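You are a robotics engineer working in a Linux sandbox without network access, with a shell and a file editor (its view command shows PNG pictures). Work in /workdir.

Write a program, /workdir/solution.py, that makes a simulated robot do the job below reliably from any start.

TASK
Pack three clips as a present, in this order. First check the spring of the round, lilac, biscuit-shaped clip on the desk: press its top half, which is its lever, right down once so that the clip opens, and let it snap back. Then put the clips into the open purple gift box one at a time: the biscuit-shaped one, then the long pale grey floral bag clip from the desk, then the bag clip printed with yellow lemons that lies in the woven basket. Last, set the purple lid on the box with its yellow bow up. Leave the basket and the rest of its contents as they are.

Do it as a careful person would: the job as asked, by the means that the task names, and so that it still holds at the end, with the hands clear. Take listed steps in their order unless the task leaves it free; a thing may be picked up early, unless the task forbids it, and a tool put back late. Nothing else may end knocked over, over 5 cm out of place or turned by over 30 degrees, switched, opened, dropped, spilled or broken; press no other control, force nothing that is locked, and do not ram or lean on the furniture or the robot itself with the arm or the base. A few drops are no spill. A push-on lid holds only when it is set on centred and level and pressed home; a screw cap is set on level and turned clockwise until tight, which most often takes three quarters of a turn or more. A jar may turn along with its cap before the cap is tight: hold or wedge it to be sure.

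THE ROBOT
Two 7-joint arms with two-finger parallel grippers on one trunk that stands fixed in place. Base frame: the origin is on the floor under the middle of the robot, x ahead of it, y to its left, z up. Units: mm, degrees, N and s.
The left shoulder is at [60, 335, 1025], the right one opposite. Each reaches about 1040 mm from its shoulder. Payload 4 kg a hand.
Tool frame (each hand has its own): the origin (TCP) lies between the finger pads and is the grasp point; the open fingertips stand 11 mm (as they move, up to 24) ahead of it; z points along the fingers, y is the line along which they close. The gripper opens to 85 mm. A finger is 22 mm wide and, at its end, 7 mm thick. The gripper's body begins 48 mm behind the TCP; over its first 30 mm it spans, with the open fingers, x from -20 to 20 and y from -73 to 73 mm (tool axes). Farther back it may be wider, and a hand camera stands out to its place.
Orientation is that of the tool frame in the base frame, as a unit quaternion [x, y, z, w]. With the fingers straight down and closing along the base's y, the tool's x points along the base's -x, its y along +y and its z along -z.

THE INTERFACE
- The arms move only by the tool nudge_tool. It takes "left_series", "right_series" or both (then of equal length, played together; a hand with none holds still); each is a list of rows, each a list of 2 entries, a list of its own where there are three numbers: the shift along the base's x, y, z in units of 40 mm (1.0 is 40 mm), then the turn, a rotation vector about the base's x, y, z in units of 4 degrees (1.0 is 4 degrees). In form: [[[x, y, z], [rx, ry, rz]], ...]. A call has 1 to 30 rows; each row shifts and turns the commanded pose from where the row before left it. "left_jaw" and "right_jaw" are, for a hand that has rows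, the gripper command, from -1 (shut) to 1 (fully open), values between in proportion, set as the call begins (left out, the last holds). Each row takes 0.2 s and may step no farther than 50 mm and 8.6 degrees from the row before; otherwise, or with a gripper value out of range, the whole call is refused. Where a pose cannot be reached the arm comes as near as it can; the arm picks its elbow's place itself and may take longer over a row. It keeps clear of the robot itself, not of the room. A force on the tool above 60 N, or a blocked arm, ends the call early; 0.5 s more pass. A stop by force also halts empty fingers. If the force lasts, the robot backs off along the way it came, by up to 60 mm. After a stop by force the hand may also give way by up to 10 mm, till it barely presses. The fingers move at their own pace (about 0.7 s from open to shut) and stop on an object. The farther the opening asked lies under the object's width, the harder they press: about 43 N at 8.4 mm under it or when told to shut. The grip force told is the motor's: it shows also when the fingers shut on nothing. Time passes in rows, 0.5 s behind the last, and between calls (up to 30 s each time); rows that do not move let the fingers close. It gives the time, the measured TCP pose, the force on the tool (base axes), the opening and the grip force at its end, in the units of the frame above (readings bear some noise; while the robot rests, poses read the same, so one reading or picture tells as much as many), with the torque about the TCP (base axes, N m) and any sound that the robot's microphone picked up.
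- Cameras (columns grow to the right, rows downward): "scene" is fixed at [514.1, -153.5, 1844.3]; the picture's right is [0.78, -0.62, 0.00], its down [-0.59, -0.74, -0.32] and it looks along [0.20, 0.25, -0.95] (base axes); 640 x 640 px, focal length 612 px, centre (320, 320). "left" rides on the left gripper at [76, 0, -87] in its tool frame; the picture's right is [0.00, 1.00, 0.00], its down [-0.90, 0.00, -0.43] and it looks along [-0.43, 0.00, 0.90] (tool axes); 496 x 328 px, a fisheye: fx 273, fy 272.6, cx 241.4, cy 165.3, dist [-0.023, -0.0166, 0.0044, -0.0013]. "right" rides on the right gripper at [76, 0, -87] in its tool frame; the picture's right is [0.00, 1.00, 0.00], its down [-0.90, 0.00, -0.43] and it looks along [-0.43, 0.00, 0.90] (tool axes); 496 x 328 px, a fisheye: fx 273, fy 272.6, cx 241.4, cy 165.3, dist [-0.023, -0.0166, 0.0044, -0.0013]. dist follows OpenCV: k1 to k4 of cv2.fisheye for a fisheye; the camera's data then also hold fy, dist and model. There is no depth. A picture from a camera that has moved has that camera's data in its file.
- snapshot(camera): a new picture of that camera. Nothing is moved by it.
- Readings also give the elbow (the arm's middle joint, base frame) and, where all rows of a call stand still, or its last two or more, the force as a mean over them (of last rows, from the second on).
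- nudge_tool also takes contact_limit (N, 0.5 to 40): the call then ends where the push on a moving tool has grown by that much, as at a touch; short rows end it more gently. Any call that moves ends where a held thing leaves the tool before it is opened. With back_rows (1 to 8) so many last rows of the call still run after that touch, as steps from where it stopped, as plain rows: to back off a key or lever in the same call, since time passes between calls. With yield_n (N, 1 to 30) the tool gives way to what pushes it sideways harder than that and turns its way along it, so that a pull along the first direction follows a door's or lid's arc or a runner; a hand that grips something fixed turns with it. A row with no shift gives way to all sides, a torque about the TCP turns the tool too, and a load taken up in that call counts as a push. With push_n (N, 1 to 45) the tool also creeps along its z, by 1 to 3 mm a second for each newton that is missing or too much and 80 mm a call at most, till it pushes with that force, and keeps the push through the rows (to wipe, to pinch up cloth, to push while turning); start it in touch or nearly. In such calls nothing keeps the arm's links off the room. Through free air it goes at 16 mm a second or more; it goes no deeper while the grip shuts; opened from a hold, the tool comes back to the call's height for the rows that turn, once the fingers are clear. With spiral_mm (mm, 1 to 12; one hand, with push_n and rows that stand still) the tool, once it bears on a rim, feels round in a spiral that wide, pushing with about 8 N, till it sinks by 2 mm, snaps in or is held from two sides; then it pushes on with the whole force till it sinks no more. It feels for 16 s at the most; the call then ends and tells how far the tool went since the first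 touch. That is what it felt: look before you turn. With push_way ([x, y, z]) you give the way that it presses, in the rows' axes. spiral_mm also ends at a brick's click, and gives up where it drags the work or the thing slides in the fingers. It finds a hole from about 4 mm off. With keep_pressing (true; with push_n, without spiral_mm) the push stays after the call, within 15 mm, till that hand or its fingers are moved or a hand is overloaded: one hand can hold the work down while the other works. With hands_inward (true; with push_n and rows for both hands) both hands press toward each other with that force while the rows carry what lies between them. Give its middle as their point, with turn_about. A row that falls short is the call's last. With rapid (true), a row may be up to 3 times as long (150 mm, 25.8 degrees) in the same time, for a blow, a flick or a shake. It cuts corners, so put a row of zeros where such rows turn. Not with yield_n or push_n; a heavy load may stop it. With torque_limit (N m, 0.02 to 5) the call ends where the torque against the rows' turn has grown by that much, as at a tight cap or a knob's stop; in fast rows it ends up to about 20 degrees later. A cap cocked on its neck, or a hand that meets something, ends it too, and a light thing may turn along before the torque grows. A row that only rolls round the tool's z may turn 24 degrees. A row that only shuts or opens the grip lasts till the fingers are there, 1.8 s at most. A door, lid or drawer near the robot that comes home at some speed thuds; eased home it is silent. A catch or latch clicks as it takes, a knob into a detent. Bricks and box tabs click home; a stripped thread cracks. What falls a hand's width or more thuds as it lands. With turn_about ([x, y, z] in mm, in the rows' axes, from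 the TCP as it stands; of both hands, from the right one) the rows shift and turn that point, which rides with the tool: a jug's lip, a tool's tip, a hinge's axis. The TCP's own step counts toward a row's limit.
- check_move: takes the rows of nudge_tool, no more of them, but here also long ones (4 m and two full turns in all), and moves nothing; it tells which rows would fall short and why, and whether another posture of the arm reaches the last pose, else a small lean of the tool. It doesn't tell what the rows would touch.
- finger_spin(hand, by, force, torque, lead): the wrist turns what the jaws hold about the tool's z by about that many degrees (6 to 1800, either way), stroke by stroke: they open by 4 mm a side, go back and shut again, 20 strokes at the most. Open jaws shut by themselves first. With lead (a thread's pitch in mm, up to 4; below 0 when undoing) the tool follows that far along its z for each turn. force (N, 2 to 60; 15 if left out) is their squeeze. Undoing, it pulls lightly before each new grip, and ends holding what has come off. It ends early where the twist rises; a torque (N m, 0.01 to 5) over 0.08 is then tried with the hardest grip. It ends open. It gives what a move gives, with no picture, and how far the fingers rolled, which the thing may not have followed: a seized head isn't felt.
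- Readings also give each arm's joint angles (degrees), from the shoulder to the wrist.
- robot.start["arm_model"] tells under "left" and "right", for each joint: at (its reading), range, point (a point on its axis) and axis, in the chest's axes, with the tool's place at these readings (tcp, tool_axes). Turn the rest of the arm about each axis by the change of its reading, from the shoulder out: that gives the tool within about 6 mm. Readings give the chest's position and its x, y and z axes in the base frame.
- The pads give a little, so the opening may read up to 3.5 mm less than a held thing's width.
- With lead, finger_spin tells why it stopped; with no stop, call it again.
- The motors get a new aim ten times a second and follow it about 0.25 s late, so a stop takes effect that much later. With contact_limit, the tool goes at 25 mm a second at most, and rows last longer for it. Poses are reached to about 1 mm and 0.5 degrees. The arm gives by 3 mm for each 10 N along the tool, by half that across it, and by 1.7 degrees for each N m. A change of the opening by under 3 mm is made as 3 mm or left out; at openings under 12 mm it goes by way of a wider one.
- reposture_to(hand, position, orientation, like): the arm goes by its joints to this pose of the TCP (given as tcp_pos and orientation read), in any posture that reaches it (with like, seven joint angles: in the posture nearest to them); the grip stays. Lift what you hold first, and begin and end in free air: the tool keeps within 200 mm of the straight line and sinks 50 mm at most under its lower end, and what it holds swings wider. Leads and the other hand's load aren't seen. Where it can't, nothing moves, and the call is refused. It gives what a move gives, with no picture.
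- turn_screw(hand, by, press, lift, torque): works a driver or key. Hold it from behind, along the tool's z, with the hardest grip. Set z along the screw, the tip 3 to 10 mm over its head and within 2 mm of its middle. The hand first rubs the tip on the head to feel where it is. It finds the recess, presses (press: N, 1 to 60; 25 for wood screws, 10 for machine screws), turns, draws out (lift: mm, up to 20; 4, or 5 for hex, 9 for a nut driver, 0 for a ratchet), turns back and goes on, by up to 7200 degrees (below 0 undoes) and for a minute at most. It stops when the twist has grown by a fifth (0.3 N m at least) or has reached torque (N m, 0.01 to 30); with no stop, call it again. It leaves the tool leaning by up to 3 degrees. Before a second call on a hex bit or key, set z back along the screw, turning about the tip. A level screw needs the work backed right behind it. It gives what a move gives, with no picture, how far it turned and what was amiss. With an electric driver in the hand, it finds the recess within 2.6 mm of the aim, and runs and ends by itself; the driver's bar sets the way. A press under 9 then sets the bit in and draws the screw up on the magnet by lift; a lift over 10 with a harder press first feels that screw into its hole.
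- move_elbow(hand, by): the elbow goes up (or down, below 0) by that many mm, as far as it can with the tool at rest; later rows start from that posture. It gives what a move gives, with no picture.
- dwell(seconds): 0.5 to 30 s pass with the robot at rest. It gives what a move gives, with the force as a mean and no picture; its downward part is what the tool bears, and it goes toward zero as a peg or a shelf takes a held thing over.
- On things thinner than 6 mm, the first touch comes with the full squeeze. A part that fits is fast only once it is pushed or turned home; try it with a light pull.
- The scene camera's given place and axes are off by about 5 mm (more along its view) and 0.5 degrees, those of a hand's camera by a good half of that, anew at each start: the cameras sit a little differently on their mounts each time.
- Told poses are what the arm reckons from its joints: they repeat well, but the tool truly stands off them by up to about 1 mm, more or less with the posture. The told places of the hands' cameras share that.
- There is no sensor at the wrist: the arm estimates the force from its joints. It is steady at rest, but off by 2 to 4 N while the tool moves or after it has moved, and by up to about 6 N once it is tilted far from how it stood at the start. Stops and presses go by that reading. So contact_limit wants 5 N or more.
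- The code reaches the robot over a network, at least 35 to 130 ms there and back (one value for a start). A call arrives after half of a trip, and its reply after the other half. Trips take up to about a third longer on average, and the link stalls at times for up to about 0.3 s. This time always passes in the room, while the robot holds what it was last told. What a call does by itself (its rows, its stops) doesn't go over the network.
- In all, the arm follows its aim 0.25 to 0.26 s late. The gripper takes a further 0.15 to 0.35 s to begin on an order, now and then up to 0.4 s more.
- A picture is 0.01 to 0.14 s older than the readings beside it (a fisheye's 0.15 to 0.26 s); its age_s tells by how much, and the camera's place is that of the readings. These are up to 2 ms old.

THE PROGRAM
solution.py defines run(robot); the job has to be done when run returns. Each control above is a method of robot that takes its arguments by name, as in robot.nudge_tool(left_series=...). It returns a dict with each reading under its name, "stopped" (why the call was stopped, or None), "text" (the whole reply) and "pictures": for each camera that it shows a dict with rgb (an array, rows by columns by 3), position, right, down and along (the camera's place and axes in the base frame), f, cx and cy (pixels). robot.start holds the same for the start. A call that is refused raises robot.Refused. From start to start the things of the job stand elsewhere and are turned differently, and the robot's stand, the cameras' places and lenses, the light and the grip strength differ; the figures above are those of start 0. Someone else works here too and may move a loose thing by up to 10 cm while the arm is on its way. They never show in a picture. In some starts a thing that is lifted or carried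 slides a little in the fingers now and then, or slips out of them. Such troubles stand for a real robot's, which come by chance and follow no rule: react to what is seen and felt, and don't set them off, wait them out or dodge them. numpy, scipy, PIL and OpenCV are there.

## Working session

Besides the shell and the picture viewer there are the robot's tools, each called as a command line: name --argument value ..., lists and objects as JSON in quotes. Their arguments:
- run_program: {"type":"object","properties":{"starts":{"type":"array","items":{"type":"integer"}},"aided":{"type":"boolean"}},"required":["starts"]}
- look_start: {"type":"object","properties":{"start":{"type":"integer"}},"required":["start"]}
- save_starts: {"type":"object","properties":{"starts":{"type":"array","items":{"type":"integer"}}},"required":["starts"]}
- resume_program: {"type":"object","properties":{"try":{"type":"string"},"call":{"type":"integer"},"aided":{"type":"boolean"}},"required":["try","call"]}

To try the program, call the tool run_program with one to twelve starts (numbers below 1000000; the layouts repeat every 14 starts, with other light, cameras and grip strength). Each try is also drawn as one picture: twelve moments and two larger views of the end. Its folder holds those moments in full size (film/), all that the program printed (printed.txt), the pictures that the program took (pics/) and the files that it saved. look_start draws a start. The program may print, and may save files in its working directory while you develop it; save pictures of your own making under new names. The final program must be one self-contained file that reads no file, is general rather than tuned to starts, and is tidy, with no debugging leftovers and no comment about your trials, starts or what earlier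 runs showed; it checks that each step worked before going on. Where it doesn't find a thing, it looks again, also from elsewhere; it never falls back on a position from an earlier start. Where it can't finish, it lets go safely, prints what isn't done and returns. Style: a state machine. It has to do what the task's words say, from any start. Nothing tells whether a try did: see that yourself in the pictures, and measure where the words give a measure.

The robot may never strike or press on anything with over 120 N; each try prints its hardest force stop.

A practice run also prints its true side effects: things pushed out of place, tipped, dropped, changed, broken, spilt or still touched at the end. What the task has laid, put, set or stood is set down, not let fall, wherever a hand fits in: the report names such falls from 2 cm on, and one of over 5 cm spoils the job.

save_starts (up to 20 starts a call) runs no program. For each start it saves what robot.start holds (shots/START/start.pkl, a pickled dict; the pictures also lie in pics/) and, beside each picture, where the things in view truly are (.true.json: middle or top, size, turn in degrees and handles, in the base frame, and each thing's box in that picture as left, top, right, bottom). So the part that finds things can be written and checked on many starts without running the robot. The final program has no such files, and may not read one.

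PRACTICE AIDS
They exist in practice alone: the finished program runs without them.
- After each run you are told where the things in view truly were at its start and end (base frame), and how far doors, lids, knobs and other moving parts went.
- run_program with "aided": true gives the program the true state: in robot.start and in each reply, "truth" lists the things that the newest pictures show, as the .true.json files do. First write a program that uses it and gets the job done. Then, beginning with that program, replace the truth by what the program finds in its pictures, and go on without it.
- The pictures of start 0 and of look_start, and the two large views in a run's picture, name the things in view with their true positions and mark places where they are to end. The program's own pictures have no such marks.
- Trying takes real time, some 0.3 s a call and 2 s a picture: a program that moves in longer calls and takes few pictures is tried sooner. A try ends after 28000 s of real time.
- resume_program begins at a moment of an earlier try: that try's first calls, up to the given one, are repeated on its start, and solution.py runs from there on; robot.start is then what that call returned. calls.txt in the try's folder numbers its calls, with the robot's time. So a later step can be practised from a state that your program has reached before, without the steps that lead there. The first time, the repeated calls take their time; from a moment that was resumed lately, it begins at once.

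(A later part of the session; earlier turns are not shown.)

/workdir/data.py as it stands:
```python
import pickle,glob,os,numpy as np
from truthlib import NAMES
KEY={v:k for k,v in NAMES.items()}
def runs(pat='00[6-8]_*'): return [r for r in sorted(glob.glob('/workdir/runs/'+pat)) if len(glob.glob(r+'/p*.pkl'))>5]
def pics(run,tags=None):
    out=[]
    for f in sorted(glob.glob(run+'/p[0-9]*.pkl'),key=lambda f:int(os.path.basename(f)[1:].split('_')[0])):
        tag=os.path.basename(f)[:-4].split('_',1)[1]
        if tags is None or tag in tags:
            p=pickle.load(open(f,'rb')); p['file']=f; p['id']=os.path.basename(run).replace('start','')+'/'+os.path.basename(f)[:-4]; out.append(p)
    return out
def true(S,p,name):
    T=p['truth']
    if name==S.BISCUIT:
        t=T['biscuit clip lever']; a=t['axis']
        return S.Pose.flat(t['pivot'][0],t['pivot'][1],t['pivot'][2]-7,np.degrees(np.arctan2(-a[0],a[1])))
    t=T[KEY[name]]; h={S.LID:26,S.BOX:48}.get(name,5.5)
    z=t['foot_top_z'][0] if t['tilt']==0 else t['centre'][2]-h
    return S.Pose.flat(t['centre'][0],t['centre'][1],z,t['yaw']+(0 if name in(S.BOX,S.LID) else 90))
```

```bash
cd /workdir; cat aid_job.py; cat t_area.py; cat vlib.py
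```

```text
import pickle
NAMES={'biscuit shaped clip':BISCUIT,'gift box':BOX,'grey floral bag clip':GREY,'lemon print bag clip':LEMON,'box lid':LID}
class Spy:
    def __init__(s,robot):
        s.r=robot; s.start=robot.start; s.Refused=robot.Refused; s.T={}; s.n=0; s.last=robot.start; s.tag=''; s.note(robot.start)
    def note(s,rep):
        s.fresh=set()
        for t in rep.get('truth') or []: s.T[t['name']]=t; s.fresh.add(t['name'])
        return rep
    def nudge_tool(s,**kw):
        rep=s.note(s.r.nudge_tool(**kw)); s.last=rep
        for h in HANDS:
            if h+'_series' in kw:
                extra=[x for x in rep['text'].split('\n') if not x.startswith(('left_','right_','chest','clock')) and 'joints allow' not in x]
                hd,l=split_lean(Rotation.from_quat(rep[h+'_orientation']).as_matrix())
                print(f"    {rep['clock']} {h[0]} n{len(kw[h+'_series'])} {rep[h+'_tcp_pos']} h{hd:.0f} l{np.linalg.norm(l):.0f} F{rep[h+'_contact_force']} g{rep[h+'_finger_gap']}/{rep[h+'_grasp_force']} q{np.round(rep[h+'_joint angles']).astype(int).tolist()[3:]}",'CL' if 'contact_limit' in kw else '',extra or '')
        return rep
    def reposture_to(s,**kw):
        rep=s.r.reposture_to(**kw); s.last=rep; print('REPOSTURE',rep['text']); return rep
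    def snapshot(s,camera):
        rep=s.note(s.r.snapshot(camera=camera)); pic=dict(rep['pictures'][camera]); s.n+=1
        pic.update(truth=dict(s.T),fresh=set(s.fresh),camera=camera,tag=s.tag,read={k:v for k,v in s.last.items() if k not in('pictures','truth','text','arm_model')})
        pickle.dump(pic,open(f'p{s.n:02d}_{s.tag}.pkl','wb'))
        return rep
    def true(s,name):
        if name==BISCUIT:
            t=s.T['biscuit clip lever']; a=t['axis']
            return Pose.flat(t['pivot'][0],t['pivot'][1],t['pivot'][2]-7,np.degrees(np.arctan2(-a[0],a[1])))
        t=s.T[[k for k,v in NAMES.items() if v==name][0]]
        return Pose.flat(t['centre'][0],t['centre'][1],t['foot_top_z'][0],t['yaw']+(0 if name in(BOX,LID) else 90))

def run(robot):
    np.set_printoptions(precision=1,suppress=True)
    R=Spy(robot); A=Arms(R)
    def shoot(cam,tag): R.tag=tag; R.snapshot(camera=cam)
    def other(h): return HANDS[h=='left']
    def look(h,target,height,tag,az=0,off=0,swing=None):
        v=plan_view(h,A.pose(h),target+UP*height+off*direction(az),target,swing)
        if not v: print('no view',tag); return False
        A.park(other(h))
        try: A.travel(h,v.tool,gap=FULL_GAP)
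        except Setback as e: print('SETBACK view',e); A.park(h); return False
        shoot(h,tag); return True
    def rel(h,n,tag):
        k=[k for k,v in NAMES.items() if v==n][0]; t=R.T[k]
        print('  in hand',tag,n,A.pose(h).local(t['centre']),'yaw',round(wrap(R.true(n).yaw-split_lean(A.pose(h).axes)[0]),1),'tilt',t['tilt'],'z',t['foot_top_z'],k in R.fresh)
    bx=R.T['gift box']['centre'] if 'gift box' in R.T else R.T['box lid']['centre']
    key='gift box' if 'gift box' in R.T else 'box lid'
    lay=min(TABLE,key=lambda T:np.linalg.norm(np.array(T[key]['centre'])-bx))
    for k,v in lay.items(): R.T.setdefault(k,v)
    rng=np.random.default_rng(int(abs(robot.start['pictures']['scene']['position'][0])*10))
    A.park(*HANDS); shoot('scene','scene')
    hb='left' if R.true(BISCUIT).at[1]>20 else 'right'
    box=R.true(BOX)
    for hh in sorted(HANDS,key=lambda x:x==hb):
        for sw in (-80,0,80): look(hh,R.true(BOX).at+UP*BOX_HEIGHT,190 if sw else 150,'box',swing=sw)
    b=R.true(BISCUIT)
    look(hb,b.at,250,'biscuit')
    b=R.true(BISCUIT); rad=bearing(b.at-SHOULDER[hb])
    for az in (-125,-45,45,125): look(hb,b.at+UP*10,175,'biscuitside',rad+az,140)
    b=R.true(BISCUIT); things={BOX:R.true(BOX),LID:R.true(LID)}
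    h,tool=plan_press(b,things); print('PRESS',h,tool.at,'tail',b.yaw)
    A.park(other(h)); A.travel(h,tool.at_height(TRAVEL_Z),gap=0); shoot(h,'presshover')
    A.feel_to(h,tool.shifted(UP*14)); A.settle(h,tool.shifted(UP*14)); shoot(h,'pressready')
    A.shift(h,-UP*16,rest=2); 
    for k in range(5):
        z=A.pose(h).at[2]; print('  z over end',round(z-tool.at[2],1),R.T['biscuit clip lever']['now'])
        A.shift(h,-UP*3,rest=2)
        if z-A.pose(h).at[2]<0.7: break
    shoot(h,'pressed'); print('  z over end',round(A.pose(h).at[2]-tool.at[2],1),R.T['biscuit clip lever']['now'])
    A.shift(h,UP*40); shoot(h,'released'); A.rise(h)
    packed={}
    for n in CLIPS+(LID,):
        hl={BISCUIT:h,GREY:'right',LEMON:'left',LID:'right'}[n]; tag=n.split()[0]
        for attempt in range(4):
            try:
                if n!=BISCUIT: A.park(other(hl))
                if n==LID:
                    look(hl,R.true(BOX).at+UP*BOX_HEIGHT,170,'box',swing=0)
                shoot('scene','scene')
                if n==LEMON:
                    look(hl,(R.true(n).at if 'lemon print bag clip' in R.T else np.array([830,283,769]))+[20,-35,0],300,'basket')
                look(hl,R.true(n).at,240 if n!=LID else 270,tag)
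                for again in range(2):
                    pose=R.true(n); box=R.true(BOX); things={BOX:box,LID:R.true(LID)}; things.pop(n,None)
                    if n==LEMON and pose.at[2]>765:
                        if attempt==0 and again==0: basket=Pose.flat(pose.at[0]+125,pose.at[1]-48,760,0)
                        things[BASKET]=basket
                    g=plan_transfer(n,pose,things,box,packed); h=g.hand
                    hd,l=split_lean(g.tool.axes); print('PICK',n,h,g.tool.at,'rel',round(wrap(hd-pose.yaw)),'lean',turn_z(-hd)@l,'gap',g.gap,'cost',round(g.cost,1))
                    A.park(other(h)); A.travel(h,g.tool.at_height(TRAVEL_Z),gap=g.gap); shoot(h,tag+'hover')
                    if R.true(n).distance(pose)<3: break
                left,stop=A.feel_to(h,g.tool.shifted(UP*30))
                if stop: raise Setback(stop)
                shoot(h,tag+'near'); A.settle(h,g.tool.shifted(UP*30))
                left,stop=A.feel_to(h,g.tool); print('  left',round(left,1))
                if left>4: raise Setback(stop)
                shoot(h,tag+'down')
                A.set_gap(h,g.width-8); rel(h,n,'shut')
                if A.squeeze(h)<5: raise Setback('empty')
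                A.move(h,g.tool.shifted(UP*25)); A.rise(h,TRAVEL_Z+(20 if n==LID else 0)); shoot(h,tag+'held'); rel(h,n,'lifted')
                k=[k for k,v in NAMES.items() if v==n][0]
                centre=np.array([0,0,{BISCUIT:4,LID:26}.get(n,5.5)])
                print('  planned',g.held.apply(centre)[0],'yaw',round(wrap((A.pose(h)@g.held).yaw-split_lean(A.pose(h).axes)[0]),1),'tilt',round((A.pose(h)@g.held).tilt,1))
                if n==LID:
                    box=R.true(BOX); p=plan_capping(h,g.held,box)
                    side=p.tool.axes[:,1]*np.sign(p.tool.axes[:,1]@(A.pose(h).at-box.at))
                    A.travel(h,p.tool.shifted(side*200).at_height(TRAVEL_Z+60),height=TRAVEL_Z+30); shoot(h,'boxside'); rel(h,n,'side')
                    A.move(h,p.tool.shifted(-side*200).at_height(TRAVEL_Z+60)); shoot(h,'boxside')
                    for trial in range(4):
                        t=R.T[k]; cur=A.pose(h); ax=(cur@g.held).axes; ax=turn_z(wrap(t['yaw']-bearing(ax[:,0])))@ax
                        held=cur.inverse()@Pose(np.array(t['centre'])-ax@centre,ax)
                        bb=R.true(BOX)
                        if trial<1: bb=bb.nudged([*(rng.uniform(1,3)*direction(rng.uniform(0,360))),0,0,rng.uniform(-1,1)])
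                        p=plan_capping(h,held,bb)
                        A.move(h,p.tool.at_height(TRAVEL_Z+50)); A.move(h,p.tool.shifted(UP*36)); A.settle(h,p.tool.shifted(UP*36),0.5); shoot(h,'lidover'); rel(h,n,'over')
                        print('  CAP lid in box frame',R.true(BOX).local(R.T[k]['centre']),'yaw',wrap(R.T[k]['yaw']-R.T['gift box']['yaw'],90),'tilt',R.T[k]['tilt'],'box',R.T['gift box']['centre'])
                        left,stop=A.feel_to(h,p.tool.shifted(-UP*6),10); shoot(h,'lidon'); print('  CAP left',round(left-6,1),R.true(BOX).local(R.T[k]['centre']),'tilt',R.T[k]['tilt'],'box',R.T['gift box']['centre']); rel(h,n,'on')
                        if left-6<5: break
                        A.shift(h,UP*45); shoot(h,'lidup'); print('  box z',R.T['gift box']['foot_top_z'])
                    A.set_gap(h,40); A.shift(h,UP*45); look(h,R.true(LID).at+UP*30,200,'capped')
                    break
                box=R.true(BOX); p=plan_stowing(n,h,g.held,g.width,box,packed)
                A.travel(h,p.tool.at_height(TRAVEL_Z+10)); shoot(h,tag+'overbox'); rel(h,n,'overbox')
                if R.true(BOX).distance(box)>3:
                    box=R.true(BOX); p=plan_stowing(n,h,g.held,g.width,box,packed); A.travel(h,p.tool.at_height(TRAVEL_Z+10)); shoot(h,tag+'overbox')
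                c=p.tool@g.held; print('STOW',p.tool.at,'clip',c.at,round(c.yaw),'tilt',round(c.tilt),'cost',round(p.cost,1))
                left,stop=A.feel_to(h,p.tool); print('  left',round(left,1)); shoot(h,tag+'inbox'); rel(h,n,'inbox')
                A.set_gap(h,min(85,A.gap(h)+9)); rel(h,n,'let go')
                A.move(h,A.pose(h).shifted(UP*25)); A.rise(h)
                look(h,R.true(BOX).at+UP*50,230,tag+'packed'); packed[n]=R.true(n); print('  packed',packed[n].at,packed[n].yaw,R.T[k]['tilt'],'box',R.true(BOX).at)
                break
            except Setback as e:
                print('SETBACK',e); shoot(h,'setback'); A.set_gap(h,min(85,A.gap(h)+9)); A.rise(h); A.park(*HANDS); shoot('scene','lost'); print('  now',R.T[[k for k,v in NAMES.items() if v==n][0]])
    A.park(*HANDS); shoot('scene','end'); print('-'*1500)
from vlib import *
ims=[]; R={}
def areas(v,b):
    span=np.arange(-75,75.1,1.0)
    pts=b.apply(np.stack(np.broadcast_arrays(span,span[:,None],14.0),-1).reshape(-1,3))
    eye=v.camera.at
    thr=eye+(pts-eye)*(eye[2]-b.at[2]-S.BOX_HEIGHT)/(eye[2]-pts[:,2:])
    px=v.project(pts).reshape(151,151,2)
    m=(np.abs(b.local(thr)[:,:2]).max(1)<S.BOX_INNER-4).reshape(151,151)&(v.sample(v.free,px)>0)
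    L=np.log(v.sample(v.rgb,px))
    g=lambda a,s: cv2.GaussianBlur(a.astype(np.float32),(0,0),s)
    pur=g(L@S.PURPLE,1.5); pur-=np.median(pur[m])
    ye=L@S.YELLOW; spot=g(ye,1)-g(ye,4)
    li=L@S.LIGHT
    band=g(li,1)-g(li,2.5); gx,gy=np.gradient(band)
    a,bb,c=g(gx*gx,3),g(gy*gy,3),g(gx*gy,3); tex=np.sqrt(np.maximum((a+bb)/2-np.sqrt((a-bb)**2/4+c*c),0))
    m2=m&(g(pur>.08,4)<.05)&(np.abs(span)<58)&(np.abs(span)<58)[:,None]
    cool=g(ye,1.5); cool=np.median(cool[m])-cool
    f=[((pur>.07)&m).sum(),((spot>.2)&m).sum(),((tex>.005)&m2).sum(),1e-3,np.percentile(tex[m2],96),m.sum()]
    vis=np.hstack([np.clip(a,0,1)*255*m for a in(pur/.2,spot/.4,tex/.015*m2,cool/.4)]).astype(np.uint8)
    return f,np.hstack([np.clip(np.exp(L-np.percentile(L,99))*255,0,255).astype(np.uint8)[:,:,::-1],cv2.cvtColor(vis,cv2.COLOR_GRAY2BGR)])
for r in runs():
    P=pics(r); M=calibrated(r); n=0
    for p in P:
        if p['tag']=='box': n+=1
        if not(p['tag'].endswith('packed') or (p['tag']=='box' and n==2)): continue
        v=view(p,M); b=S.fit(S.BOX,true(S,p,S.BOX),[v]).pose
        f,i=areas(v,b); R.setdefault(p['tag'],[]).append(f)
        if p['tag']!='box': ims.append(i)
for k,A in R.items():
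    A=np.array(A); print(k); print(np.sort(A[:,0]).astype(int),np.sort(A[:,1]).astype(int),np.sort(A[:,2]).astype(int),np.sort(A[:,4]/A[:,3]).round(1),sep='\n')
cv2.imwrite('tmp/in.png',mont(ims,3))
import cv2,numpy as np
from data import *; from mont import mont; from truthlib import load_src
S=load_src('abcde'); np.set_printoptions(precision=2,suppress=True,linewidth=200)
def tool(p):
    h=p['camera']; return S.Pose(np.array(p['read'][h+'_tcp_pos'],float),S.Rotation.from_quat(p['read'][h+'_orientation']).as_matrix())
def view(p,M):
    v=S.View(p,M[p['camera']])
    if p['camera']!='scene': v.hide_fingers(tool(p),p['read'][p['camera']+'_finger_gap'])
    v.p=p; return v
def mounts(): return {'left':S.Mount(),'right':S.Mount(),'scene':S.Mount()}
def err(name,a,b):
    return np.r_[a.at-b.at,S.wrap(a.yaw-b.yaw,S.SYMMETRY.get(name,360))]
def draw(v,items,sc=2,crop=None,mask=True):
    i=v.p['rgb'][:,:,::-1].astype(float)
    if crop is not None:
        c,h=crop; uv=np.round(v.project(c)).astype(int); x0,y0=uv-h
        sub=i[max(y0,0):max(y0+2*h,1),max(x0,0):max(x0+2*h,1)]
        if sub.size: i=i*min(4,255/max(np.percentile(sub,99),1))
    i=np.clip(i,0,255).astype(np.uint8)
    if mask: i[(v.free==0)&(cv2.dilate(v.free,np.ones((3,3),np.uint8))>0)]=(255,0,0)
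    if crop is not None: i=cv2.warpAffine(i,np.array([[1,0,-x0],[0,1,-y0]],float),(2*h,2*h))
    else: x0=y0=0
    i=cv2.resize(i,None,fx=sc,fy=sc,interpolation=cv2.INTER_CUBIC)
    for name,pose,col in items:
        for e in S.EDGES[name]:
            for u in (v.project(pose.apply(e.points))-[x0,y0]+.5)*sc-.5: cv2.circle(i,tuple(np.round(u*8).astype(int).tolist()),8,col,-1,cv2.LINE_AA,3)
    cv2.putText(i,v.p['id'],(2,12),0,.4,(0,255,0)); return i
def calibrated(run,say=False):
    M=mounts(); P=pics(run,('box',))[:6]
    for h in S.HANDS:
        Q=[p for p in P if p['camera']==h]
        if not Q: continue
        b=true(S,Q[0],S.BOX)
        Q=[p for p in Q if true(S,p,S.BOX).distance(b)<3]
        s=S.fit(S.BOX,b,[view(p,M) for p in Q],reaches=(12,9,6,4,3,2,2,2),calibrate=True)
        if say: print(run[-8:],h,len(Q),'err',err(S.BOX,s.pose,b),'sc %.2f'%s.score,M[h].offset,np.sqrt(np.diag(np.linalg.inv(M[h].information))))
    return M
```

```bash
cd /workdir; cat t_scene.py t_hand.py t_tail.py t_cap.py t_held.py t_in.py t_basket.py data.py truthlib.py mont.py mk.sh; ls runs runs/008 runs/008/* | head -60
```

```text
from vlib import *
import time,sys
def scenes():
    for r in runs():
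        yield pics(r,('scene',))[0]
for name in [getattr(S,a) for a in sys.argv[1:]]:
    print(name)
    for p in scenes():
        v=view(p,mounts()); t0=time.time()
        t=true(S,p,S.LEMON).shifted([125,-48,-9]) if name==S.BASKET else true(S,p,name)
        C=S.search(name,v,S.DESK_AREA,769 if name==S.LEMON else 760); t1=time.time()-t0
        F=[S.fit(name,c.pose,[v],reaches=(3,2,2)) for c in C]
        print(p['id'][:8].ljust(8),'%.1fs'%t1,' '.join(('*' if c.pose.distance(t)<30 else ' ')+'%.2f/%.2f'%(c.score,f.score) for c,f in zip(C,F)),*[err(name,f.pose,t)[[0,1,3]].round() for f in F if f.pose.distance(t)<30][:1],*[f.pose.at[:2].round() for f in F if f.pose.distance(t)>30][:1])
from vlib import *
import time,sys,pickle,os
name=getattr(S,sys.argv[1]); tags=sys.argv[2].split(','); half=float(sys.argv[3]) if len(sys.argv)>3 else 60
ims=[]
for r in runs():
    M=calibrated(r)
    for p in pics(r,tags):
        v=view(p,M); t=true(S,p,name); t0=time.time()
        C=S.search(name,v,[(t.at[0]-half,t.at[0]+half),(t.at[1]-half,t.at[1]+half)],t.at[2],3)
        F=[S.fit(name,c.pose,[v],reaches=(5,4,3,2,2)) for c in C]
        ft=S.fit(name,t,[v],reaches=(5,4,3,2,2))
        ok=lambda f: f.pose.distance(t)<6 and (name==S.BISCUIT or abs(err(name,f.pose,t)[3])<12)
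        print(p['id'].ljust(26),'%.1fs'%(time.time()-t0),' '.join(('*' if ok(f) else ' ')+'%.2f/%.2f'%(c.score,f.score) for c,f in zip(C,F)),'|',err(name,ft.pose,t)[[0,1,3]].round(1),'%.2f seen %.2f'%(ft.score,ft.seen))
        ims.append(draw(v,[(name,ft.pose,(0,255,0))],2,(t.at,60 if 'near' in p['tag'] or 'held' in p['tag'] else 45)) if name not in(S.LID,S.BOX) else draw(v,[(name,ft.pose,(0,255,0))],1))
cv2.imwrite('tmp/hand.png',mont(ims,9 if name not in(S.LID,S.BOX) else 4))
from vlib import *
import itertools
S.EDGES['lever']=[S.polyline(S.circle(21.0),2,2.5*S.LIGHT+2*S.PURPLE,0.0)]
def blocked(v,t,box):
    pts=np.linspace(t.at+S.UP*10,v.camera.at,60)
    return S.clearance(pts,S.BOX,box).min()<14
def tail(V,t):
    s=S.fit('lever',S.Pose.flat(t.at[0],t.at[1],770.5,0),V,freedom=(5,5,1.5,12,12,.01),reaches=(6,4,3,2,2,2))
    return S.wrap(S.bearing(-s.pose.axes[:,2])-t.yaw),s.pose.tilt,s.score,s.pose.at[2]
for r in runs():
    M=calibrated(r); P=pics(r,('biscuitside',)); t=true(S,P[0],S.BISCUIT)
    V=[view(p,M) for p in P if true(S,p,S.BISCUIT).distance(t)<2]
    V=[v for v in V if not blocked(v,t,true(S,v.p,S.BOX))]
    print(r[-11:],len(V),'all %.0f tilt %.1f sc %.2f z %.1f'%tail(V,t),'| single',' '.join('%4.0f/%.1f'%tail([v],t)[:2] for v in V),'| pairs',' '.join('%4.0f'%tail(list(c),t)[0] for c in itertools.combinations(V,2)))
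    Q=pics(r,('pressready','pressed','released'))
    print('      press', [ '%.0f/%.1f/%.2f'%tail([view(p,M)],t)[:3] for p in Q])
from vlib import *
ims=[]
def lidview(p,M):
    v=view(p,M); return v
for r in runs():
    P=pics(r); M=calibrated(r)
    if not any(p['tag']=='lidover' for p in P): continue
    k=[i for i,p in enumerate(P) if p['tag']=='lidover'][0]
    over=P[k]; h=over['camera']
    pb=[p for p in P[:k] if p['tag']=='box'][-1]; tb=true(S,over,S.BOX)
    bv=S.fit(S.BOX,true(S,pb,S.BOX),[view(pb,M)])
    near=[p for p in P[:k] if p['tag']=='lidnear'][-1]; down=[p for p in P[:k] if p['tag']=='liddown'][-1]
    lid=S.fit(S.LID,true(S,near,S.LID),[view(near,M)]).pose
    held=tool(down).inverse()@lid
    out=[]
    for p in P[k-3:k+1]:
        v=view(p,M); f=S.fit(S.LID,tool(p)@held,[v],freedom=(6,6,4,5,5,6),reaches=(20,14,9,6,4,3,2,2))
        t=p['truth']['box lid']; c=f.pose.apply([0,0,26])[0]
        hh=tool(p).inverse()@f.pose
        out.append('%s %.2f t%.1f/%d'%(hh.apply([0,0,10])[0].round(1),f.score,f.pose.tilt,t['tilt']))
        if p is over: e=np.r_[c-t['centre'],S.wrap(f.pose.yaw-t['yaw'],90)]; ims.append(draw(v,[(S.LID,f.pose,(0,255,0))],1))
    eb=err(S.BOX,bv.pose,true(S,pb,S.BOX))
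    sides=[]
    for p in P[k-2:k]:
        v=view(p,M); v.hide((tool(p)@hh).apply([(x,y,z) for x in(-69,69) for y in np.linspace(-69,69,9) for z in (0,30)]+[(y,x,z) for x in(-69,69) for y in np.linspace(-69,69,9) for z in (0,30)]))
        f=S.fit(S.BOX,bv.pose,[v]); sides.append('%s %.2f/%.2f'%(err(S.BOX,f.pose,tb)[[0,1,3]].round(1),f.score,f.seen)); ims.append(draw(v,[(S.BOX,f.pose,(0,255,0))],1))
    print(r[-7:],'lid err',e.round(1),'box err',eb.round(1),'%.2f'%bv.score,'REL',(e-eb).round(1),'sides',*sides); print('      ',*out)
cv2.imwrite('tmp/cap.png',mont(ims[:18],3))
from vlib import *
ims=[]
for r in runs()[1:]:
    P=pics(r); M=calibrated(r)
    for name in S.CLIPS:
        tag=name.split()[0]
        for k,p in enumerate(P):
            if p['tag']!=tag+'down' or P[k+1]['tag']!=tag+'held': continue
            held=tool(p).inverse()@true(S,p,name); line=''
            for q in P[k+1:k+4]:
                if not q['tag'].startswith(tag): break
                v=view(q,M); g=tool(q)@held; t=q['truth'][KEY[name]]
                F=[S.fit(name,g.nudged([19,0,0,0,0,a]).nudged([-19,0,0,0,0,0]),[v],freedom=(5,3,2,3,5,8) if name!=S.BISCUIT else (4,4,2,2,2,.1),reaches=(12,9,6,4,3,2,2)) for a in ((-10,0,10) if name!=S.BISCUIT else (0,))]
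                f=max(F,key=lambda f:f.score); c=f.pose.apply([0,0,5.5])[0]
                line+=' | %s %.2f/%.2f e%s y%.0f t%.0f/%d'%(q['tag'][-4:],f.score,f.seen,(c-t['centre']).round(),S.wrap(f.pose.yaw-true(S,q,name).yaw),f.pose.tilt,t['tilt'])
                if q['tag'].endswith('box'):
                    v.hide(f.pose.apply([(x,y,z) for x in ((-22,22) if name==S.BISCUIT else (-39,39)) for y in(-20,20) for z in(0,18)]))
                    b=S.fit(S.BOX,true(S,q,S.BOX),[v]); line+=' BOX %.2f/%.2f %s'%(b.score,b.seen,err(S.BOX,b.pose,true(S,q,S.BOX))[[0,1,3]].round())
            print(r[-3:],tag[:4],line.replace('. ',' ').replace('.]',']'))
from vlib import *
ims=[]
for r in runs():
    P=pics(r); M=calibrated(r)
    for p in P:
        if not p['tag'].endswith('packed'): continue
        v=view(p,M); b=S.fit(S.BOX,true(S,p,S.BOX),[v]).pose; line=''; items=[]
        for name in S.CLIPS:
            t=true(S,p,name); inside=t.distance(b)<60
            C=S.search(name,v,[(b.at[0]-55,b.at[0]+55),(b.at[1]-55,b.at[1]+55)],768,4)
            F=[S.fit(name,c.pose,[v],freedom=(30,30,6,8,8,30) if name!=S.BISCUIT else (30,30,4,.1,.1,.1),reaches=(5,4,3,2,2)) for c in C]
            f=max(F,key=lambda f:f.score,default=S.Sighting(b,0,0))
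            line+=' | %s %s %.2f d%3.0f y%4.0f'%(name[:4],'IN ' if inside else '-- ',f.score,f.pose.distance(t),S.wrap(f.pose.yaw-t.yaw))
            if p['tag'].startswith(name.split()[0]): items.append((name,f.pose,(0,255,0)))
        print(p['id'].ljust(25),line); ims.append(draw(v,items,2,(b.at,62),mask=False))
cv2.imwrite('tmp/in.png',mont(ims,9))
from vlib import *
ims=[]
for r in runs():
    M=calibrated(r); P=pics(r,('basket','lemon'))
    if not P: continue
    t=true(S,P[0],S.LEMON); g=S.Pose.flat(t.at[0]+125,t.at[1]-40,760,0); line=''
    V=[view(p,M) for p in P]
    for v in V+[V]:
        f=S.fit(S.BASKET,g,v if v is V else [v],reaches=(20,14,9,6,4,4)); line+=' %s %.2f/%.2f'%((f.pose.at-t.at)[:2].round(),f.score,f.seen)
        if v is not V: ims.append(draw(v,[(S.BASKET,f.pose,(0,255,0))],1))
    sc=pics(r,('scene',))[0]; v=view(sc,M); f=S.fit(S.BASKET,S.search(S.BASKET,v,S.DESK_AREA)[0].pose,[v],reaches=(6,4,3))
    print(r[-7:],line,'scene',(f.pose.at-t.at)[:2].round(),'%.2f'%f.score)
cv2.imwrite('tmp/b.png',mont(ims[:8],4))
import pickle,glob,os,numpy as np
from truthlib import NAMES
KEY={v:k for k,v in NAMES.items()}
def runs(pat='00[6-8]_*'): return [r for r in sorted(glob.glob('/workdir/runs/'+pat)) if len(glob.glob(r+'/p*.pkl'))>5]
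def pics(run,tags=None):
    out=[]
    for f in sorted(glob.glob(run+'/p[0-9]*.pkl'),key=lambda f:int(os.path.basename(f)[1:].split('_')[0])):
        tag=os.path.basename(f)[:-4].split('_',1)[1]
        if tags is None or tag in tags:
            p=pickle.load(open(f,'rb')); p['file']=f; p['id']=os.path.basename(run).replace('start','')+'/'+os.path.basename(f)[:-4]; out.append(p)
    return out
def true(S,p,name):
    T=p['truth']
    if name==S.BISCUIT:
        t=T['biscuit clip lever']; a=t['axis']
        return S.Pose.flat(t['pivot'][0],t['pivot'][1],t['pivot'][2]-7,np.degrees(np.arctan2(-a[0],a[1])))
    t=T[KEY[name]]; h={S.LID:26,S.BOX:48}.get(name,5.5)
    z=t['foot_top_z'][0] if t['tilt']==0 else t['centre'][2]-h
    return S.Pose.flat(t['centre'][0],t['centre'][1],z,t['yaw']+(0 if name in(S.BOX,S.LID) else 90))
import json,pickle,glob,numpy as np
NAMES={'biscuit shaped clip':'biscuit clip','gift box':'gift box','grey floral bag clip':'grey floral clip','lemon print bag clip':'lemon clip','box lid':'lid'}
def start_truth(s):
    T={}
    for k in [s]+[x for x in range(s%14,200,14)]:
        for f in glob.glob(f'shots/{k}/pics/*.true.json'):
            for t in json.load(open(f))['things']: T.setdefault(t['name'],t)
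    return T
def poses(S,T):
    P={}
    for n,t in T.items():
        if n in NAMES:
            off={'gift box':0,'box lid':0}.get(n,90)
            P[NAMES[n]]=S.Pose.flat(t['centre'][0],t['centre'][1],t['foot_top_z'][0],t['yaw']+off)
    t=T.get('biscuit clip lever')
    if t and 'biscuit clip' not in P:
        a=t['axis']; P['biscuit clip']=S.Pose.flat(t['centre'][0],t['centre'][1],t['pivot'][2]-7,np.degrees(np.arctan2(-a[0],a[1])))
    return P
def load_src(parts='abcdefgh'):
    import types,sys
    m=types.ModuleType('S'); sys.modules['S']=m
    for f in sorted(glob.glob('/workdir/src/*.py')):
        if f.split('/')[-1][0] in parts: exec(compile(open(f).read(),f,'exec'),m.__dict__)
    return m
import sys,pickle,numpy as np,cv2,glob,os
def load(p):
    if p.endswith('.pkl'): return pickle.load(open(p,'rb'))['rgb'][:,:,::-1].copy()
    return cv2.imread(p)
def mont(ims,cols):
    h=max(i.shape[0] for i in ims); w=max(i.shape[1] for i in ims)
    ims=[cv2.copyMakeBorder(i if i.ndim==3 else cv2.cvtColor(i,cv2.COLOR_GRAY2BGR),0,h-i.shape[0],0,w-i.shape[1],0) for i in ims]
    while len(ims)%cols: ims.append(np.zeros((h,w,3),np.uint8))
    return np.vstack([np.hstack(ims[i:i+cols]) for i in range(0,len(ims),cols)])
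if __name__=='__main__':
    out,cols,sc=sys.argv[1],int(sys.argv[2]),float(sys.argv[3])
    ims=[]
    for p in sys.argv[4:]:
        i=load(p); i=cv2.resize(i,None,fx=sc,fy=sc,interpolation=cv2.INTER_CUBIC if sc>1 else cv2.INTER_AREA)
        cv2.putText(i,os.path.basename(p)[:-4],(3,14),0,.5,(0,255,0),1); ims.append(i)
    cv2.imwrite(out,mont(ims,cols))
#!/bin/bash
cat devlib.py $1 > solution.py
runs:
002_start0
003_start0
004_start0
005_start0
006_start0
007_start1
007_start11
007_start6
007_start8
008_start10
008_start12
008_start13
008_start2
008_start28
008_start29
008_start3
008_start4
008_start5
008_start6
008_start7
008_start9ls: cannot access 'runs/008': No such file or directory
ls: cannot access 'runs/008/*': No such file or directory
```

View /workdir/start0/pics/000_scene.png

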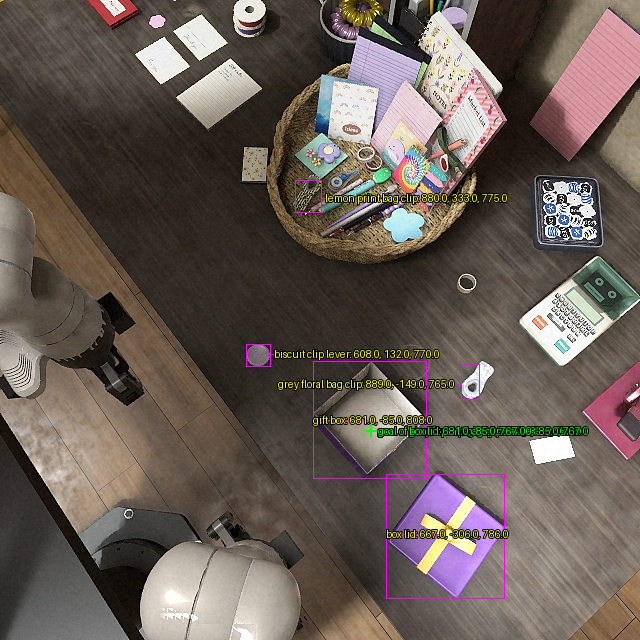

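```bash
cd /workdir; grep -h -o "\['.*\]$" runs/008_*/printed.txt | sed 's/[0-9.-]\+/N/g' | sort | uniq -c | sort -rn | head -20; grep -h -B3 -A8 SETBACK runs/008_*/printed.txt | cut -c1-260 | head -90
```

```text
     11 ['heard: thud']
      3 ['heard: thud', 'stopped in row N (left hand): the held thing left the tool; the commanded pose is now the measured one']
      1 ['heard: thud', 'stopped in row N (right hand): the held thing left the tool; the commanded pose is now the measured one']
  in hand lifted lid [-0.6  1.9 30.8] yaw 174.8 tilt 3 z [874.0, 936.0] True
  planned [ 0.   0.  30.9] yaw 175.0 tilt 2.9
    200.1 r n12 [768.0, -363.6, 951.4] h3 l4 F[0.7, 0.9, -2.5] g9.9/0.0 q[17, 2, 95, 5]  ['heard: thud', 'stopped in row 4 (right hand): the held thing left the tool; the commanded pose is now the measured one']
SETBACK the right hand was stopped: stopped in row 4 (right hand): the held thing left the tool; the commanded pose is now the measured one
    202.3 r n6 [768.0, -363.4, 951.0] h3 l4 F[0.9, 0.6, -2.6] g18.7/0.0 q[18, 2, 95, 5]  
    205.9 r n10 [400.5, -419.7, 1031.2] h-0 l0 F[-1.4, 1.1, -2.3] g18.7/0.0 q[102, 0, 71, 14]  
  now {'name': 'box lid', 'centre': [777.0, -422.0, 786.0], 'size': [139.0, 139.0, 52.0], 'yaw': 160.0, 'tilt': 0, 'foot_top_z': [760.0, 812.0]}
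    208.5 r n10 [555.4, -88.3, 923.4] h30 l15 F[0.3, 1.5, -1.2] g85.1/0.0 q[92, 9, 43, -3]  
    211.4 r n10 [733.1, -448.2, 926.3] h30 l15 F[1.2, 0.7, -1.1] g85.1/0.0 q[54, 4, 65, 41]  
PICK lid right [ 775.7 -421.7  817.8] rel -175 lean [ 0. -5.  0.] gap 44 cost 0.5
    213.5 r n7 [775.6, -421.6, 915.3] h-15 l5 F[-0.5, 0.9, -2.4] g44.0/0.1 q[21, 3, 89, -9]  
    217.0 r n3 [775.4, -421.4, 847.1] h-15 l5 F[-0.9, 0.0, -0.9] g44.0/0.1 q[32, 3, 77, -8] CL 
--
  in hand lifted biscuit clip [-2.  -0.2 22.9] yaw -0.3 tilt 0 z [888.0, 896.0] True
  planned [-1.2  0.  23. ] yaw 0.0 tilt 0.1
    82.9 l n12 [519.9, -38.1, 924.5] h-20 l15 F[0.0, 1.6, 0.6] g30.1/0.1 q[84, -4, 48, -17]  ['heard: thud', 'stopped in row 12 (left hand): the held thing left the tool; the commanded pose is now the measured one']
SETBACK the left hand was stopped: stopped in row 12 (left hand): the held thing left the tool; the commanded pose is now the measured one
    85.0 l n6 [519.8, -38.0, 924.5] h-20 l15 F[-0.2, 1.7, 0.2] g39.2/0.0 q[85, -4, 48, -17]  
    87.9 l n12 [399.9, 418.5, 1029.8] h0 l0 F[0.6, 0.5, -0.2] g39.2/0.1 q[102, -4, 71, 19]  
  now {'name': 'biscuit shaped clip', 'centre': [474.0, -15.0, 773.0], 'size': [41.0, 41.0, 8.0], 'yaw': -113.0, 'tilt': 173, 'foot_top_z': [766.0, 779.0]}
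    91.1 l n12 [422.3, -15.3, 899.4] h-0 l15 F[0.0, -0.2, -0.8] g85.1/0.0 q[100, 9, 42, -55]  
Traceback (most recent call last):
--
  left 0.0
    134.4 l n6 [695.4, -139.7, 787.6] h-13 l20 F[-1.7, 0.2, -2.6] g26.0/0.1 q[38, 2, 55, -28]  
  in hand shut grey floral clip [-71.3  81.7  -1.8] yaw 9.1 tilt 0 z [760.0, 771.0] True
SETBACK empty
    136.7 l n6 [695.4, -139.6, 787.6] h-13 l20 F[-1.6, 0.3, -2.5] g34.7/0.0 q[38, 2, 55, -28]  
    138.8 l n4 [695.6, -139.8, 914.7] h-13 l20 F[-2.7, 2.3, -1.7] g34.7/0.1 q[26, 2, 72, -26]  
    143.5 l n16 [400.1, 418.0, 1030.5] h0 l0 F[-2.9, 0.0, -0.8] g34.7/0.1 q[102, -2, 71, 17]  
  now {'name': 'grey floral bag clip', 'centre': [611.0, -204.0, 765.0], 'size': [34.0, 75.0, 11.0], 'yaw': -94.0, 'tilt': 0, 'foot_top_z': [760.0, 771.0]}
    146.0 r n9 [559.3, -204.3, 896.1] h-0 l15 F[0.2, 0.9, 2.5] g85.1/0.1 q[102, 12, 37, -26]  
PICK grey floral clip right [ 626.6 -205.1  786.7] rel 0 lean [ -0. -10.   0.] gap 44.0 cost 1.2
    149.7 r n4 [627.2, -204.9, 914.9] h-4 l10 F[-0.9, 0.8, 0.9] g44.0/0.0 q[80, 10, 54, -24]  
    154.5 r n4 [626.9, -205.3, 816.6] h-4 l10 F[-0.5, 0.6, 1.2] g44.0/0.0 q[87, 11, 40, -26] CL 
--
  in hand lifted biscuit clip [-2.3 -0.2 23.4] yaw -0.4 tilt 1 z [888.0, 897.0] True
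  planned [-1.2  0.  23. ] yaw -0.0 tilt 0.2
    87.8 l n22 [561.6, -114.6, 925.3] h23 l14 F[1.2, 3.7, -2.1] g31.9/0.0 q[46, -5, 77, -65]  ['heard: thud', 'stopped in row 21 (left hand): the held thing left the tool; the commanded pose is now the measured one']
SETBACK the left hand was stopped: stopped in row 21 (left hand): the held thing left the tool; the commanded pose is now the measured one
    90.1 l n6 [561.9, -114.7, 925.4] h23 l14 F[1.6, 3.8, -2.8] g41.0/0.0 q[46, -5, 77, -65]  
    93.6 l n14 [398.9, 418.1, 1029.3] h0 l0 F[-0.6, 2.5, -1.0] g41.0/0.0 q[103, -4, 71, 19]  
  now {'name': 'biscuit shaped clip', 'centre': [565.0, -97.0, 768.0], 'size': [41.0, 41.0, 8.0], 'yaw': -90.0, 'tilt': 0, 'foot_top_z': [764.0, 772.0]}
    97.3 l n15 [514.8, -96.8, 900.2] h0 l15 F[-0.3, 1.4, -0.4] g85.1/0.1 q[73, -1, 55, -46]  
Traceback (most recent call last):
```

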